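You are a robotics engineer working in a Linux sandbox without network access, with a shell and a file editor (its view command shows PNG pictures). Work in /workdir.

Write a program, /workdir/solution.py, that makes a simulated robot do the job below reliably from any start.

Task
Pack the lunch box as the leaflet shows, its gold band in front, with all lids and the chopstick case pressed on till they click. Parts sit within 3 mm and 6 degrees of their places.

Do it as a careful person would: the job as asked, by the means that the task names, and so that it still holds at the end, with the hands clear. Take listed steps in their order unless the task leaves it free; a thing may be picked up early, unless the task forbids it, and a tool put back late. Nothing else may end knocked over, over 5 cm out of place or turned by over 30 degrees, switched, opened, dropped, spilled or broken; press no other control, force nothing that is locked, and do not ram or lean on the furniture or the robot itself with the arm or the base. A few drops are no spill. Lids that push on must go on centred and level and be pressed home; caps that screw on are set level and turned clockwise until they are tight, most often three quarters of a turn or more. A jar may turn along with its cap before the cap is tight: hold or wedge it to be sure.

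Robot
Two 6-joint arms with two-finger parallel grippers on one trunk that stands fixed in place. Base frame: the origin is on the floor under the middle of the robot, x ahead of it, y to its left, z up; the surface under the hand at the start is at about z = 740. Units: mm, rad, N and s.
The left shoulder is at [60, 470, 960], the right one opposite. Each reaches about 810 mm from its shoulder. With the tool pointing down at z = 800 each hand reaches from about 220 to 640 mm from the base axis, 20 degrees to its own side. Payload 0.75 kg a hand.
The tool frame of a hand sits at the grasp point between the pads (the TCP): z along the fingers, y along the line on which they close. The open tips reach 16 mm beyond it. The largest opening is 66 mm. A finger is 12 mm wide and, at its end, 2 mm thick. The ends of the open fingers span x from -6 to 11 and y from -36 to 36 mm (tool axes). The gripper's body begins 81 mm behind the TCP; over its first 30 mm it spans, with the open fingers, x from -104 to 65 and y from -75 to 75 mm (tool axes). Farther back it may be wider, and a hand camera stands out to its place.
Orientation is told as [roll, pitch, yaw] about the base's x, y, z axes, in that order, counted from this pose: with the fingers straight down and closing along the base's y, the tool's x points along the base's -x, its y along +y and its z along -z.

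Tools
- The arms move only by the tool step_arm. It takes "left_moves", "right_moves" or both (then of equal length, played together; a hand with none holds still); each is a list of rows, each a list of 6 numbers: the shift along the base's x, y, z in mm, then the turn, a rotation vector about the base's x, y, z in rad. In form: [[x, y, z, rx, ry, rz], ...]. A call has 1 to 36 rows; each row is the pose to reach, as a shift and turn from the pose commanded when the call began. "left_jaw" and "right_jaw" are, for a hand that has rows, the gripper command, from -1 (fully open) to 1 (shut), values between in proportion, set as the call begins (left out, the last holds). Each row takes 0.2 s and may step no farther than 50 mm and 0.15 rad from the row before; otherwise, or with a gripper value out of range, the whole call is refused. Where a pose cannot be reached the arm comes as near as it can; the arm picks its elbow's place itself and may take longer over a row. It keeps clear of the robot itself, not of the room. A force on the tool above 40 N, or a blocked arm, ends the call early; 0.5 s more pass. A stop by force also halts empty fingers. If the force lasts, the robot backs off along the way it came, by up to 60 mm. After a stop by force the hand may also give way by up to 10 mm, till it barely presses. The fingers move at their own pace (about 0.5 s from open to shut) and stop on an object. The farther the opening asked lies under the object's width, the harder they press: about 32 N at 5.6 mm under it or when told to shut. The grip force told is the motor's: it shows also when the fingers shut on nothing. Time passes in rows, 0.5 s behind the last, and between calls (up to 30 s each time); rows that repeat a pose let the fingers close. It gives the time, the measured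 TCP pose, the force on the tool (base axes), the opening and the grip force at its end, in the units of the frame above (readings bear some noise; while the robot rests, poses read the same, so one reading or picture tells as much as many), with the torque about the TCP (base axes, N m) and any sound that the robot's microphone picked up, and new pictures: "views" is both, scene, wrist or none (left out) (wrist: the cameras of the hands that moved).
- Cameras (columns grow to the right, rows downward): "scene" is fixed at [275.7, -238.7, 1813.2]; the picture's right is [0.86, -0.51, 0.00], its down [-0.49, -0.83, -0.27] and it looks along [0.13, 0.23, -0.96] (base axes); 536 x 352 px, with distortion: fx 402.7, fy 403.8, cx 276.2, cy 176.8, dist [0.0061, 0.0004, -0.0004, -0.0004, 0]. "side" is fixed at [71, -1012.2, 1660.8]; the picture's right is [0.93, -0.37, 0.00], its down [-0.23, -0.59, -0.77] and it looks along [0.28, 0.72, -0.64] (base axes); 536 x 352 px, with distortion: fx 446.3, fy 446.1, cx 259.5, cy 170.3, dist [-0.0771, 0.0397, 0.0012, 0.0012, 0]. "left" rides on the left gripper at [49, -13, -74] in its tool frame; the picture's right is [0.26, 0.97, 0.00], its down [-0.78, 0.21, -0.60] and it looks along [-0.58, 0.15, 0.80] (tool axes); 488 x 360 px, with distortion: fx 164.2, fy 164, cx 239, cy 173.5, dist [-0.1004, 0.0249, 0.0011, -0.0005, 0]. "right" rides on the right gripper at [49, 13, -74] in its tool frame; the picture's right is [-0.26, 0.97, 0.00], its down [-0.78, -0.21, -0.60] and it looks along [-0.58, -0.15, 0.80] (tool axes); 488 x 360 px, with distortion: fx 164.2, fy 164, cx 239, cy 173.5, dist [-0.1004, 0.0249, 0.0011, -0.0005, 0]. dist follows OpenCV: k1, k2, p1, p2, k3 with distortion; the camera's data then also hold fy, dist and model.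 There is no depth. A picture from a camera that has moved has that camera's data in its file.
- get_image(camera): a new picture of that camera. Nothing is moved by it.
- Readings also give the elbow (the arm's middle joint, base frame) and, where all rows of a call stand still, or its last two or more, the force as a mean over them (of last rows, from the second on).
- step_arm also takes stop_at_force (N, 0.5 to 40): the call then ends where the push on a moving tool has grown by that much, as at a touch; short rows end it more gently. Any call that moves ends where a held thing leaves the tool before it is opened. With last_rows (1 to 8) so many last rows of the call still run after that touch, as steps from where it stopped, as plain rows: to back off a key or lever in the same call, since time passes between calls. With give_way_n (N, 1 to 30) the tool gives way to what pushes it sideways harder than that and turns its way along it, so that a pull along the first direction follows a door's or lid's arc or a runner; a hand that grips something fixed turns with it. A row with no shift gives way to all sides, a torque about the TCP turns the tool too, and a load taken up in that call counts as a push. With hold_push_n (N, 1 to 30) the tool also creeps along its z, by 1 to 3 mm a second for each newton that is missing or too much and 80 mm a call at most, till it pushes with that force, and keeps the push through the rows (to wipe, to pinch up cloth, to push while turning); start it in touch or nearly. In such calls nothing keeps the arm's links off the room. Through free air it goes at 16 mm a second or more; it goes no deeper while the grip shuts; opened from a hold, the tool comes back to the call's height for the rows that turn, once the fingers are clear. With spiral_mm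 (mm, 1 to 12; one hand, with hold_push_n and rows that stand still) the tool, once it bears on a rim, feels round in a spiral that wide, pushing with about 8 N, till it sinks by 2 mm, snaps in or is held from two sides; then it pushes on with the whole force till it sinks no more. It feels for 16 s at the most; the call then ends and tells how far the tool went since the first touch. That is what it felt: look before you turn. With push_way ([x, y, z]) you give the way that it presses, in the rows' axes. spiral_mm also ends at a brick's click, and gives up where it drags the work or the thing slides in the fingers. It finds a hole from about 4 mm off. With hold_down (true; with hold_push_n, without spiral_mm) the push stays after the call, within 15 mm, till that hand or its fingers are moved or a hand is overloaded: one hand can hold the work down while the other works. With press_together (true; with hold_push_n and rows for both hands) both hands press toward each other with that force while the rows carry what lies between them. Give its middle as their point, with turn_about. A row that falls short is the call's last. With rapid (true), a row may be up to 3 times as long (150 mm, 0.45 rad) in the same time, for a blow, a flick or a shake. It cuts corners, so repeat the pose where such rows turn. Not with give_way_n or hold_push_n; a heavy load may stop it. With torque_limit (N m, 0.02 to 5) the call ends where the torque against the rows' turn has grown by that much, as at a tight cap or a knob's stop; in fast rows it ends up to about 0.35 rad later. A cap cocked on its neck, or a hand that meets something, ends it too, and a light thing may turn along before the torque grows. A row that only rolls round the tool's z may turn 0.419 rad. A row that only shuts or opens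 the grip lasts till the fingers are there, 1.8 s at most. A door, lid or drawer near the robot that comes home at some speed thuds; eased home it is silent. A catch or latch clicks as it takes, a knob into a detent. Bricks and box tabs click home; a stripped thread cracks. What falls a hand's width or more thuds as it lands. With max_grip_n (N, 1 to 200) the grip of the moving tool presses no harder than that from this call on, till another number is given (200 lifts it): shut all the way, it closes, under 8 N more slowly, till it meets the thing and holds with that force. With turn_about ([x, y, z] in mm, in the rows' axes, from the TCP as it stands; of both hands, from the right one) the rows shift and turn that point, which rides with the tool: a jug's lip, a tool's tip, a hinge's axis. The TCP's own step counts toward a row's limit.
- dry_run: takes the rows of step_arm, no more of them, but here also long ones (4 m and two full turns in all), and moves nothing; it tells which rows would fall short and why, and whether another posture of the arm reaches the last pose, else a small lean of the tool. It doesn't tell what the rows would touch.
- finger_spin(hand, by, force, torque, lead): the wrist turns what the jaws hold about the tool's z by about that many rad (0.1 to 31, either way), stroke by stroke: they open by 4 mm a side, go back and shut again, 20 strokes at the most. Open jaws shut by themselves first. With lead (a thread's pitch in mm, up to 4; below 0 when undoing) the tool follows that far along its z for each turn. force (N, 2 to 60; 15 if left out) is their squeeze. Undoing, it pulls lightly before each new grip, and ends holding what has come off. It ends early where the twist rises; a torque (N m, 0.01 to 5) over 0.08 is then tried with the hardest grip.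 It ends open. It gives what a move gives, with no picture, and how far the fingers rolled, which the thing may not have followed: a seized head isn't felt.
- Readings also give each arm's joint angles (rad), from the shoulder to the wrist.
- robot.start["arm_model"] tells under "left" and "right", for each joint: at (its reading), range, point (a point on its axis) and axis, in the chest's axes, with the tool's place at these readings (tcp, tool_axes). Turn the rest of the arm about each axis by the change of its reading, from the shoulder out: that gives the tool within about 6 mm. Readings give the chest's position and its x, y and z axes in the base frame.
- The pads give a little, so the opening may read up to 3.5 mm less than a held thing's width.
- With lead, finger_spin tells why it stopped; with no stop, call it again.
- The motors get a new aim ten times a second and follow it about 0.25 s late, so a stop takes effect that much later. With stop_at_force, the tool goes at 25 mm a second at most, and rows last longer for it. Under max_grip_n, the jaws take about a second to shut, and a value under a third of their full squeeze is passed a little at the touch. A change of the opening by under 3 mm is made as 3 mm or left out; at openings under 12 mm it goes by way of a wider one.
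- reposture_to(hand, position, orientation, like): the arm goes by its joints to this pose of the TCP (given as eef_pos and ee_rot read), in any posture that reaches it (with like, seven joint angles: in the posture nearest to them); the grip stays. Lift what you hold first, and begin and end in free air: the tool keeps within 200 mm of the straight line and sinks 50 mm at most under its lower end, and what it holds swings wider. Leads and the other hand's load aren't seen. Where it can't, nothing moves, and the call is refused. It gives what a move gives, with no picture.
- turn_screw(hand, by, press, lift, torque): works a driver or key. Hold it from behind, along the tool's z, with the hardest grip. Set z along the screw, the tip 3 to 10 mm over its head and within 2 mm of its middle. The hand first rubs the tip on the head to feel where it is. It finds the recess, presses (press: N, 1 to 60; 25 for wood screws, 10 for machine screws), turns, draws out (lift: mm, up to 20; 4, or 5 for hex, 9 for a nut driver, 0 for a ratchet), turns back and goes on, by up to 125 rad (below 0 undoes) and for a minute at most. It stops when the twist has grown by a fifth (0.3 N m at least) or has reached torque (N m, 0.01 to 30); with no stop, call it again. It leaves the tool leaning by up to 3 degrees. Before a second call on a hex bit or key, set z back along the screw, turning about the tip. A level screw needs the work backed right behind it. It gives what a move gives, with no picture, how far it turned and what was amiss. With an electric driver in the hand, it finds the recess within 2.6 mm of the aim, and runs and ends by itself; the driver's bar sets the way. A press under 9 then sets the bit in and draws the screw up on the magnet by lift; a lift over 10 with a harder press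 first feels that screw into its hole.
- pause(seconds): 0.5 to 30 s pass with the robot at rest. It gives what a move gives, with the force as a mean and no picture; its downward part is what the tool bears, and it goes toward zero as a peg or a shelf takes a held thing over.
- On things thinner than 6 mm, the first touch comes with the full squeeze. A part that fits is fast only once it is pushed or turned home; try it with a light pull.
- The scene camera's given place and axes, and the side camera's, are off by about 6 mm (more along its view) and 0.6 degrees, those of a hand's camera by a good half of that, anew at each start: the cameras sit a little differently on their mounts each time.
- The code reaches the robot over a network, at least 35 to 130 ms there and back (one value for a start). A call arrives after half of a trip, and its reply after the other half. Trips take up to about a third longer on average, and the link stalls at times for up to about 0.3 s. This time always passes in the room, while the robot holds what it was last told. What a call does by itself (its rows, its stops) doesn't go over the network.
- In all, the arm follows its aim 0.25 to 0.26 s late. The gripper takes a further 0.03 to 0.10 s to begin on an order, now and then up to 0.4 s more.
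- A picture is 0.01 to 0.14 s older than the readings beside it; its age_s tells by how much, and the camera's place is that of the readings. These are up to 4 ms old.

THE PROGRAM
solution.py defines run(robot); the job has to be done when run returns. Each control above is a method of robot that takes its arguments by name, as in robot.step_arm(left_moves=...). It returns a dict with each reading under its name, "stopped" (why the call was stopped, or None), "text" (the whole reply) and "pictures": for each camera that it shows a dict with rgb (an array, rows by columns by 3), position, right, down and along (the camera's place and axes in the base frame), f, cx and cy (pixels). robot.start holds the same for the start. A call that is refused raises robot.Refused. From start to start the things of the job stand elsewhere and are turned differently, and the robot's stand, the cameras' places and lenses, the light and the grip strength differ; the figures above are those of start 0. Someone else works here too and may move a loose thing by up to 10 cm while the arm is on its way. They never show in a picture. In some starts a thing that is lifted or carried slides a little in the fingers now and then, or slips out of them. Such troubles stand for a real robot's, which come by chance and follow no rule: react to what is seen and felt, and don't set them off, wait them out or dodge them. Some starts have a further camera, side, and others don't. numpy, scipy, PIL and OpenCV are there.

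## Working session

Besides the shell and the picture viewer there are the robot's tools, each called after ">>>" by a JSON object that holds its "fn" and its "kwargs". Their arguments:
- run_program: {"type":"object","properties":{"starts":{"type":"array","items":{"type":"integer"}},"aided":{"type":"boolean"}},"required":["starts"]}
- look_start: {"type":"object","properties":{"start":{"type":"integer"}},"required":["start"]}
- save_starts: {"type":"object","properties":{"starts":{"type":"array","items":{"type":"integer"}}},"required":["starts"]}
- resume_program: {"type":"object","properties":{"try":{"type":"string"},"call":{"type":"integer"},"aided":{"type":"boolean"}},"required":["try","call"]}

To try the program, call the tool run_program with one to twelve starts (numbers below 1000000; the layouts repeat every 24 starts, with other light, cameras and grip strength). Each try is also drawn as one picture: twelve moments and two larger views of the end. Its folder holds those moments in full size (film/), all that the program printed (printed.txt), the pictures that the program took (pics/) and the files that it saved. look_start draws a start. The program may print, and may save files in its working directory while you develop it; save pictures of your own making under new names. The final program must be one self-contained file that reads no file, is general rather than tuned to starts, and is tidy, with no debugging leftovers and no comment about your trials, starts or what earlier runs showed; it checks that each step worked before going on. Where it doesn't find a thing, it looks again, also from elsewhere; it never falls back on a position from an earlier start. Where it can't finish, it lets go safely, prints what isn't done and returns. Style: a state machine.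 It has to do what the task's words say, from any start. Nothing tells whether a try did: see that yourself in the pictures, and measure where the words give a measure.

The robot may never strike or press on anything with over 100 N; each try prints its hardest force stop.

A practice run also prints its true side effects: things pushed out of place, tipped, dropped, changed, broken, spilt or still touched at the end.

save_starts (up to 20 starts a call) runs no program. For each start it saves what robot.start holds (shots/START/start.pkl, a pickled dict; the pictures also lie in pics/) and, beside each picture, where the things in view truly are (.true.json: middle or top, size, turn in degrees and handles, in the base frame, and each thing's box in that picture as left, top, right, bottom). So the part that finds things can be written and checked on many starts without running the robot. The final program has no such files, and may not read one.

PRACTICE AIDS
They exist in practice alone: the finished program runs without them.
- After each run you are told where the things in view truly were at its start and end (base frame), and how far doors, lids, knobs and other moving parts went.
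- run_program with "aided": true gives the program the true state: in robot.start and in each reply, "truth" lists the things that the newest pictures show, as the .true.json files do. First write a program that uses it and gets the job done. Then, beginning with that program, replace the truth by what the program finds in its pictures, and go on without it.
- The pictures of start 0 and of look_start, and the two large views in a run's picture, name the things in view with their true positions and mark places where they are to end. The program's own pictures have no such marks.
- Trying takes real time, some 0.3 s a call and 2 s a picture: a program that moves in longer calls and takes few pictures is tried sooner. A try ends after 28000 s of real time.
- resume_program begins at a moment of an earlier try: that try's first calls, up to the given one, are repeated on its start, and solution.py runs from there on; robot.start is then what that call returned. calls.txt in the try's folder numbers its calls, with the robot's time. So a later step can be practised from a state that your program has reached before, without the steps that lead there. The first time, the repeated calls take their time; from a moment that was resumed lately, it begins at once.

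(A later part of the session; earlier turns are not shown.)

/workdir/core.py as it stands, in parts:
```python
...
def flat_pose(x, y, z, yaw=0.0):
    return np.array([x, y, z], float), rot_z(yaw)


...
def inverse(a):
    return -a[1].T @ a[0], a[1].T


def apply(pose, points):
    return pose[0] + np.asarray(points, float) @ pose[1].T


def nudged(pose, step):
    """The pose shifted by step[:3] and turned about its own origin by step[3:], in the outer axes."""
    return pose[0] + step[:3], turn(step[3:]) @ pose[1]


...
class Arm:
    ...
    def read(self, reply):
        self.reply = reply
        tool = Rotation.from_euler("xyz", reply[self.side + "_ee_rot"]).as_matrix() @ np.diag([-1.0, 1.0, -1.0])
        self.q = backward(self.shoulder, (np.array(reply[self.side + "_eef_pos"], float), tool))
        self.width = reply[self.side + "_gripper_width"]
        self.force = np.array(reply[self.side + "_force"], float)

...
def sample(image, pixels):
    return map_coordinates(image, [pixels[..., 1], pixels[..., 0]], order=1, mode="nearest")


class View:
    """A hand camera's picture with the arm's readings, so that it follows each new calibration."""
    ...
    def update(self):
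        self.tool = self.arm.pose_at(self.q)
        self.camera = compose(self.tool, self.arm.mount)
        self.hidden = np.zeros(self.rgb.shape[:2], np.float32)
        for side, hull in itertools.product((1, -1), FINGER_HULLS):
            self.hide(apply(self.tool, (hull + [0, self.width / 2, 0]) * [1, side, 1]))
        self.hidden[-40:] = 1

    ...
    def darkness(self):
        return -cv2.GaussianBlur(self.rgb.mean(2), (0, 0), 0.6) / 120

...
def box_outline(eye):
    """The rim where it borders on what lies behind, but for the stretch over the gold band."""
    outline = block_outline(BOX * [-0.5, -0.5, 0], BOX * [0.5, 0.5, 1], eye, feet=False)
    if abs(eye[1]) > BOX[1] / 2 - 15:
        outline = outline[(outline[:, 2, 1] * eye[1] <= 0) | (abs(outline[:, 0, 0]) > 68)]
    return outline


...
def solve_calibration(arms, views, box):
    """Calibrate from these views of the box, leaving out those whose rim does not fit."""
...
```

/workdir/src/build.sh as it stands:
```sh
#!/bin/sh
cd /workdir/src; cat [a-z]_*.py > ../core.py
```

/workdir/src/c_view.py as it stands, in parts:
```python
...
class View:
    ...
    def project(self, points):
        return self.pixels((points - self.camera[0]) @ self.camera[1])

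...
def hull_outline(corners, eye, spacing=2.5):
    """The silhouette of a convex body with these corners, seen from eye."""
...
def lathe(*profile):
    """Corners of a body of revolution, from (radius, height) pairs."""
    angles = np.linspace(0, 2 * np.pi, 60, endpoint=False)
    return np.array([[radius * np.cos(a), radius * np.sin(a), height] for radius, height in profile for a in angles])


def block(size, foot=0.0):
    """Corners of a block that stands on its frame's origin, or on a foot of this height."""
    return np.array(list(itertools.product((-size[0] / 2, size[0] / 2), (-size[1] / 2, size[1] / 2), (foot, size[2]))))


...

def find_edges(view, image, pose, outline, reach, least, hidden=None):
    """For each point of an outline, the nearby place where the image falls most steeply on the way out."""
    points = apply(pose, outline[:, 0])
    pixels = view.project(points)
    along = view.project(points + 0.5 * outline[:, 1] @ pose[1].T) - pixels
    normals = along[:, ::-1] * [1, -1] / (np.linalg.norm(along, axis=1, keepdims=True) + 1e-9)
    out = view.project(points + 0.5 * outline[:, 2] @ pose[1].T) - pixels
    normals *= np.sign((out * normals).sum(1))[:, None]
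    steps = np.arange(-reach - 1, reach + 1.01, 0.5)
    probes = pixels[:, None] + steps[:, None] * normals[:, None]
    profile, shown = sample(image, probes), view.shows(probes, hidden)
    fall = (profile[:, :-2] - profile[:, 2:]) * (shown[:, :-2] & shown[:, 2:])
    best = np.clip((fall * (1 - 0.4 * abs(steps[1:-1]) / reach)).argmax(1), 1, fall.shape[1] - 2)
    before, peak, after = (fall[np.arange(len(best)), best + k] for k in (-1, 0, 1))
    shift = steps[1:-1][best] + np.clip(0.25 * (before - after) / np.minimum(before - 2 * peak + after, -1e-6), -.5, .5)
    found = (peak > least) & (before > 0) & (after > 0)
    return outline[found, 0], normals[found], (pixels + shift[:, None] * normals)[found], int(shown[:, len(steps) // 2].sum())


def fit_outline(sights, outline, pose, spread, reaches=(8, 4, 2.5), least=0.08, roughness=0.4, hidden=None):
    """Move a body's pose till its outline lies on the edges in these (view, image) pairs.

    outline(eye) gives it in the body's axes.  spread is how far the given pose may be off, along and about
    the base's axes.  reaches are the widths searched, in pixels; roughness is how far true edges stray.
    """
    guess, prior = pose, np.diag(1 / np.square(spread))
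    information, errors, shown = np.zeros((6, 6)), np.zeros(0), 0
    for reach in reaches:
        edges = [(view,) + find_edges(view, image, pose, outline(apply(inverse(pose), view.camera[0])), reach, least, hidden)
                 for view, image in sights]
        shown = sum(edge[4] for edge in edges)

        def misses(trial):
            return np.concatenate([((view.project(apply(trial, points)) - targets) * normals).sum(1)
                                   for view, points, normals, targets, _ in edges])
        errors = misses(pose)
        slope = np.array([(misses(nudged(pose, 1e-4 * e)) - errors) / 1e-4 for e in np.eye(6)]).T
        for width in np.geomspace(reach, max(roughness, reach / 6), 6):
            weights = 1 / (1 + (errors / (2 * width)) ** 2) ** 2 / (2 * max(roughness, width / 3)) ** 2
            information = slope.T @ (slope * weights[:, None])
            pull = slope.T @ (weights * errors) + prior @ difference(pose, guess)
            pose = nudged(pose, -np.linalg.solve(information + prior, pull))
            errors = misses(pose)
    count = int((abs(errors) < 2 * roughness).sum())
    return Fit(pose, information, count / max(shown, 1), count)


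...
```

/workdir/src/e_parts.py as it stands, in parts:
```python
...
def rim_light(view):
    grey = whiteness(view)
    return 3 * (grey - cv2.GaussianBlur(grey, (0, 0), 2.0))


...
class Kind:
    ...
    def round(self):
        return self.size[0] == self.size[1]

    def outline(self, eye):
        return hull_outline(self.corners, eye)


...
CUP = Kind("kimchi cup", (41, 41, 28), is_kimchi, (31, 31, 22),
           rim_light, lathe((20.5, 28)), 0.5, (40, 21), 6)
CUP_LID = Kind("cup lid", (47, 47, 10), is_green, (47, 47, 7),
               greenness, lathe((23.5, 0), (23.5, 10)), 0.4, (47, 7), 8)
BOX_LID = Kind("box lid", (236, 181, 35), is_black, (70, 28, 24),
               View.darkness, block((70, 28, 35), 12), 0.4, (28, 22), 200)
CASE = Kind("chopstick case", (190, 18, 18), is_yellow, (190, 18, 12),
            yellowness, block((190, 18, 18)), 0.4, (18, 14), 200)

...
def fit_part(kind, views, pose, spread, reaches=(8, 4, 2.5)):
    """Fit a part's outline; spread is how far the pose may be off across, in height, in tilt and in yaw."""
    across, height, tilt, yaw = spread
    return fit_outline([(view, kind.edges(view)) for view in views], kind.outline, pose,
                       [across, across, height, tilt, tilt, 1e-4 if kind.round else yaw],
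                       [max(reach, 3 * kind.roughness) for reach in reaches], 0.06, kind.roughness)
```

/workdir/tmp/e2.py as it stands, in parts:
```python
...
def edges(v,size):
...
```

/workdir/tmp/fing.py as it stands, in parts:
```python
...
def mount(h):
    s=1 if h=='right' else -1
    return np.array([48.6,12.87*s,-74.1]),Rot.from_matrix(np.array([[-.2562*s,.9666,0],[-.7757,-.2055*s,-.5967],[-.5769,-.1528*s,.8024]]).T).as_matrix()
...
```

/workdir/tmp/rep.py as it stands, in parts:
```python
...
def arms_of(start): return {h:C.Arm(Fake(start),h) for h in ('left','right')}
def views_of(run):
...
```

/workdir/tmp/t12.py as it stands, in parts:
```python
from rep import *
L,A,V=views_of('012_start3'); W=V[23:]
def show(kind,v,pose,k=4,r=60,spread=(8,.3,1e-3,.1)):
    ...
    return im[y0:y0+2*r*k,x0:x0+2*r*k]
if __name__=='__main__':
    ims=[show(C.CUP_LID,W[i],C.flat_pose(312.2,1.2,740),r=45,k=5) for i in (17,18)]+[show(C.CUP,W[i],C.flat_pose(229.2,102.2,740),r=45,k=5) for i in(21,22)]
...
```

View /workdir/tmp/a.png

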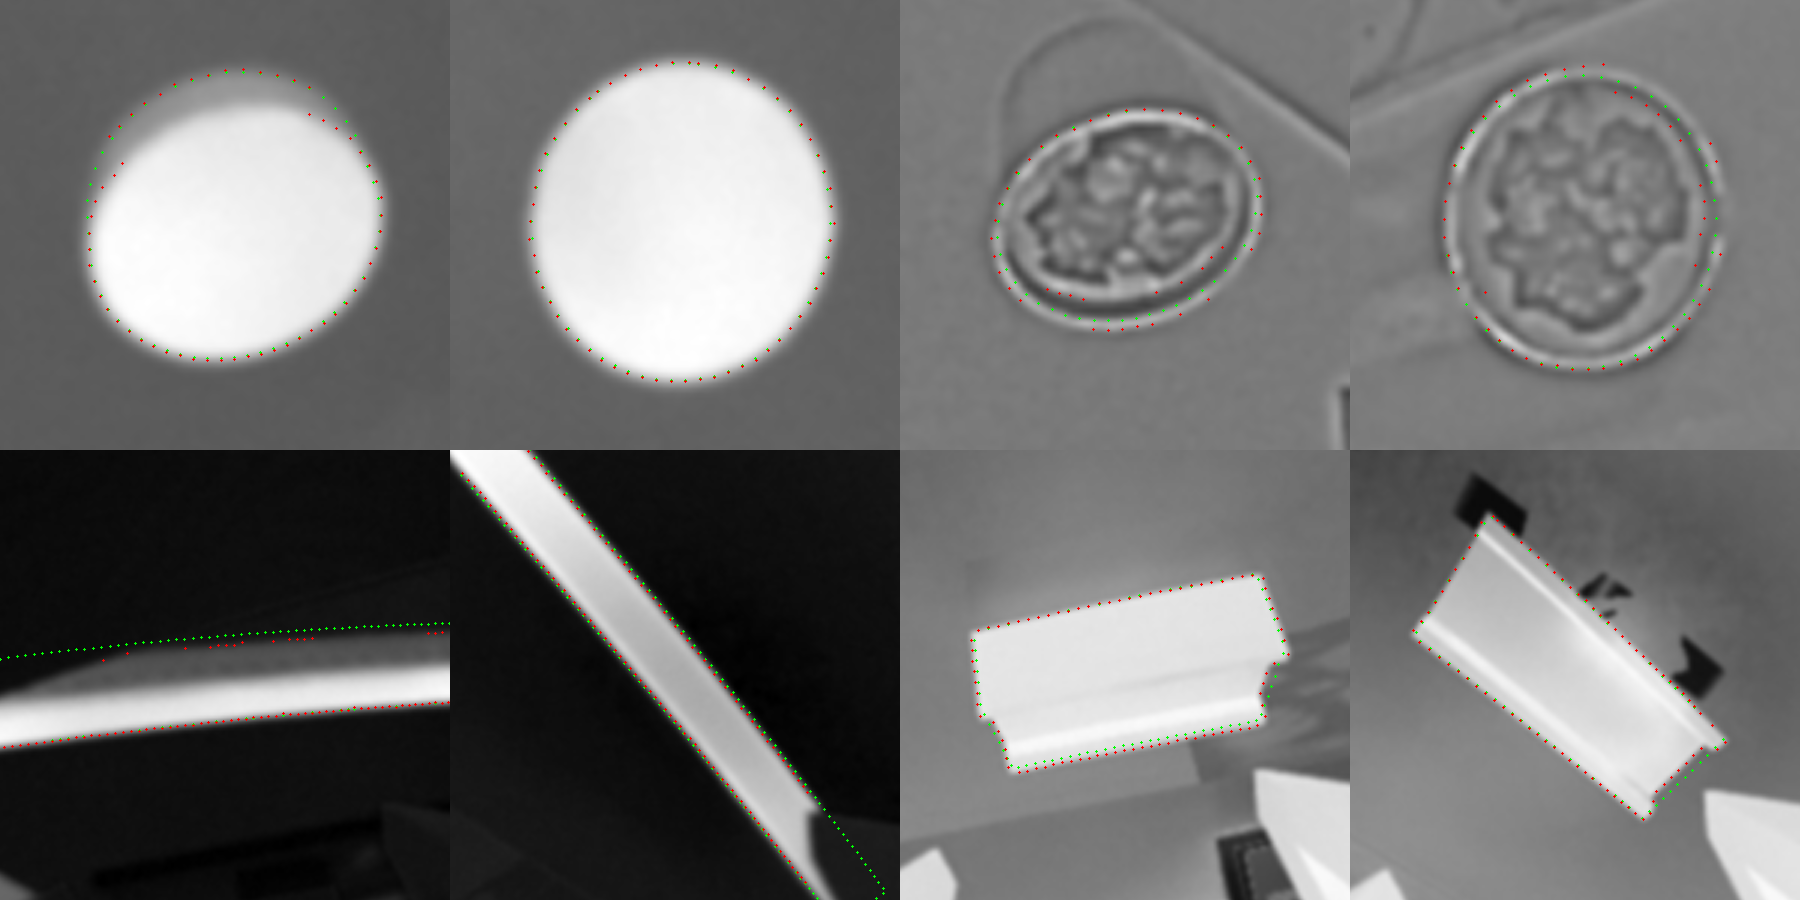

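```bash
cd /workdir; python3 - <<'E'
p='src/c_view.py'; s=open(p).read()
s=s.replace('''def find_edges(view, image, pose, outline, reach, least, hidden=None):
    """For each point of an outline, the nearby place where the image falls most steeply on the way out."""''','''def find_edges(view, image, pose, outline, reach, least, hidden=None, ridge=False):
    """For each point of an outline, the nearby place where the image falls most steeply on the way out, or peaks."""''')
s=s.replace('''    fall = (profile[:, :-2] - profile[:, 2:]) * (shown[:, :-2] & shown[:, 2:])
''','''    fall = (profile[:, 1:-1] if ridge else profile[:, :-2] - profile[:, 2:]) * (shown[:, :-2] & shown[:, 2:])
''')
s=s.replace("least=0.08, roughness=0.4, hidden=None):","least=0.08, roughness=0.4, **options):")
s=s.replace("reach, least, hidden)\n                 for","reach, least, **options)\n                 for")
open(p,'w').write(s)
p='src/e_parts.py'; s=open(p).read()
s=s.replace("return 3 * (grey - cv2.GaussianBlur(grey, (0, 0), 2.0))","return 2 * cv2.morphologyEx(grey, cv2.MORPH_TOPHAT, cv2.getStructuringElement(cv2.MORPH_ELLIPSE, (5, 5)))")
s=s.replace("rim_light, lathe((20.5, 28))","rim_light, lathe((19.9, 28))")
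s=s.replace("lathe((23.5, 0), (23.5, 10))","lathe((23.4, 10))")
s=s.replace("yellowness, block((190, 18, 18))","yellowness, block((190, 18, 18), 18)")
s=s.replace('''        return hull_outline(self.corners, eye)
''','''        outline = hull_outline(self.corners, eye)
        if self is BOX_LID:
            outline = outline[(abs(outline[:, 0, 1]) > 11) | (outline[:, 0, 2] < 20)]
        return outline
''')
s=s.replace("0.06, kind.roughness)","0.06, kind.roughness, ridge=kind is CUP)")
open(p,'w').write(s)
E
sh src/build.sh; cd tmp; cat > dims.py <<'E'
from rep import *
from scipy.optimize import least_squares
def fitdims(kind,make,x0,sights,spread=(8,.3,1e-3,.1),scale=None,reach=3):
    "sights: list of ([views],pose)"
    x=np.array(x0,float)
    for it in range(6):
        J=[];E=[]
        kind.corners=make(x); sup=[]; out=[]
        for vs,pose in sights:
            f=C.fit_part(kind,vs,pose,spread); sup.append(f.support); out.append(f.pose); Jp=[];Jx=[];e=[]
            for v in vs:
                eye=C.apply(C.inverse(f.pose),v.camera[0]); o=kind.outline(eye)
                pts,n,t,_=C.find_edges(v,kind.edges(v),f.pose,o,max(reach,3*kind.roughness),.06,ridge=kind is C.CUP)
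                if len(pts)<5: continue
                def res(c,pose):
                    P=v.project(C.apply(pose,c)); P0=v.project(C.apply(f.pose,pts))
                    # support function along each normal, near each point
                    return ((P[None]*n[:,None]).sum(2)).max(1)
                b=res(make(x),f.pose); r=((v.project(C.apply(f.pose,pts))-t)*n).sum(1); e.append(r)
                Jx.append(np.array([(res(make(x+.05*d),f.pose)-b)/.05 for d in np.eye(len(x))]).T)
                Jp.append(np.array([((v.project(C.apply(C.nudged(f.pose,1e-3*d),pts))-t)*n).sum(1)/1e-3-r/1e-3 for d in np.eye(6)[[0,1]]]).T)
            if not e: continue
            e=np.concatenate(e);Jx=np.vstack(Jx);Jp=np.vstack(Jp); w=1/(1+(e/(3*kind.roughness))**2); e=e*w;Jx=Jx*w[:,None];Jp=Jp*w[:,None]
            Q=np.eye(len(e))-Jp@np.linalg.pinv(Jp); J.append(Q@Jx);E.append(Q@e)
        J=np.vstack(J);E=np.concatenate(E); x=x-np.linalg.solve(J.T@J+np.eye(len(x))*.3,J.T@E)
    print(kind.name,x,'rms',E.std().round(2),'support',np.round(sup,2)); return x,out
if __name__=='__main__':
    L,A,V=views_of('012_start3'); W=V[23:]
    fitdims(C.BOX_LID,lambda x:C.block(x[:3],x[3]),[70,28,35,12],[([W[i]],C.flat_pose(507.2,-206.8,740,np.radians(-96))) for i in(11,12,13,14)])
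    fitdims(C.CUP_LID,lambda x:C.lathe((x[0],10)),[23.4],[([W[i]],C.flat_pose(312.2,1.2,740)) for i in(15,16,17,18)])
    fitdims(C.CUP,lambda x:C.lathe((x[0],28)),[20],[([W[i]],C.flat_pose(229.2,102.2,740)) for i in(20,21,22)])
    fitdims(C.CASE,lambda x:C.block((x[0],x[1],18),18),[190,18],[([W[i]],C.flat_pose(280.2,-206.8,740,np.radians(-105))) for i in(23,24,25)])
E
python3 dims.py;  python3 t11.py 011_start0 011_start9 011_start23
```

```text
box lid [69.72 27.78 38.57 14.79] rms 0.17 support [1. 1. 1. 1.]
cup lid [23.97] rms 0.26 support [1. 1. 1. 1.]
kimchi cup [20.64] rms 0.31 support [0.93 0.98 0.86]
chopstick case [191.48  17.49] rms 0.2 support [0.93 1.   0.95]
011_start0 True 9.2 edge 309.0 yaw -99.1 -100.0 tray (array([435.49, 252.64, 740.  ]), np.float64(-85.8))
   long di [-1.3  1.7] 0.3; short d [-2.5  1. ] 0.4; croquet [-2.7  0.1] 0.2; croquet [-2.4  0.1] 0.2; chicken [-0.7 -1. ] 0.2; chicken [-1.  -1.1] 0.2; rice ro [-2.5 -0.5] 0.2; rice ro [-1.8  0. ] 0.2; kimchi  [-2.3  0. ]; kimchi  [-2.3 -1. ]; cup lid [-0.6 -1.4]; cup lid [-0.8 -0.7]; box lid [ 1.2 -0.7] 1.1; chopsti [ 0.9 -1.6] 0.6
011_start9 False 9.4 edge 198.0 yaw -89.3 -90.0 tray None
   long di [-2.5  2.7] 0.8; short d [-3.5  0.1] 1.0; croquet [-4.7  0.6] 83.0; croquet [-3.3 -1.4] 83.0; chicken [-2.5 -2.2] 83.0; chicken [-2.5 -1.9] 83.0; rice ro [-2.6 -0.5] 83.0; rice ro [-2.6 -1.3] 83.0; kimchi  [0.6 2.4]; kimchi cup NONE; cup lid [ 0.8 -2.2]; cup lid [ 0.8 -1.3]; box lid [ 4.1 -0.7] 1.4; chopsti [ 3.2 -0.5] 0.4
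011_start23 True 9.6 edge 297.0 yaw -4.6 -5.0 tray (array([434.08, 219.86, 740.  ]), np.float64(-97.3))
   long di [1.8 0.8] -0.4; short d [0.4 0.2] -0.3; croquet [2.5 2. ] -1.3; croquet [3.1 0.9] -1.3; chicken [3.3 1.2] -1.3; chicken [ 2.8 -0.1] -1.3; rice ro [0.1 1.1] -1.3; rice ro [0.7 0.5] -1.3; kimchi  [-0.9  0.1]; kimchi  [-1.4  1.5]; cup lid [-1.4 -0.4]; cup lid [-0.9 -0.8]; box lid [ 0.3 -0.6] -0.6; chopsti [-0.2  0.9] -0.4
```

```bash
cd /workdir/tmp; cat > t13.py <<'E'
from rep import *
L,A,V=views_of('012_start3'); X=A['left'].X; arms=list(A.values()); N=arms_of(L[0][2]); W=V[3:23]
for gam in (1,1.5,2.2):
    C.View.darkness=lambda s: -cv2.GaussianBlur((s.rgb.mean(2)/150)**gam*1.25/gam**.5,(0,0),.6)
    old=C.blackness
    C.blackness=lambda v: np.clip((np.percentile(v.rgb.mean(2)[v.hidden==0],80)*.62-cv2.GaussianBlur(v.rgb.mean(2),(0,0),.6))/30,0,1).astype(np.float32)
    for h,a in A.items(): a.offset=np.zeros(6); a.mount=N[h].mount; a.base=N[h].base
    for v in W: v.update()
    box=C.solve_calibration(arms,W,X['box'])
    R=A['right']; R.read(L[163][2]); print(gam,box[0],'touch',C.apply(R.pose,C.TIP),R.mount[0],R.base[0]-R.shoulder,R.offset*1000)
E
python3 t13.py; python3 - <<'E'
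import sys; sys.path.insert(0,'/workdir/tmp')
from rep import *
L,A,V=views_of('012_start3'); box=A['left'].X['box']
for v in (V[3],V[13],V[17]):
    o=C.box_outline(C.apply(C.inverse(box),v.camera[0])); pts,n,t,_=C.find_edges(v,v.darkness(),box,o,3,.08)
    s=np.arange(-5,5.1,.5); print(np.median(C.sample(v.rgb.mean(2),t[:,None]+s[:,None]*n[:,None]),0).round(0))
E
```

```text
1 [489.17  66.19 740.  ] touch [ 278.66 -355.71  742.5 ] [ 50.88  12.83 -72.55] [-0.39  0.14  0.88] [  0.    -2.4   -5.05  10.07 -14.53 -46.11]
1.5 [488.78  65.98 740.  ] touch [ 278.47 -355.42  741.58] [ 51.03  12.74 -73.04] [-0.38  0.48  0.34] [  0.    -0.84  -5.32  10.14 -14.67 -44.89]
2.2 [488.22  65.6  740.  ] touch [ 277.79 -355.17  741.22] [ 51.21  12.59 -73.48] [-0.28  1.11  0.65] [ -0.     1.14  -4.7   10.39 -14.53 -44.16]
[ 19.  20.  21.  22.  24.  25.  26.  33.  44.  64.  98. 132. 153. 159. 160. 158. 158. 157. 157. 158. 158.]
[ 20.  20.  21.  22.  22.  23.  24.  29.  39.  56.  80. 104. 124. 137. 141. 143. 143. 142. 143. 143. 143.]
[ 16.  16.  16.  16.  17.  17.  17.  21.  30.  45.  67.  88. 105. 116. 119. 117. 116. 115. 114. 113. 112.]
```

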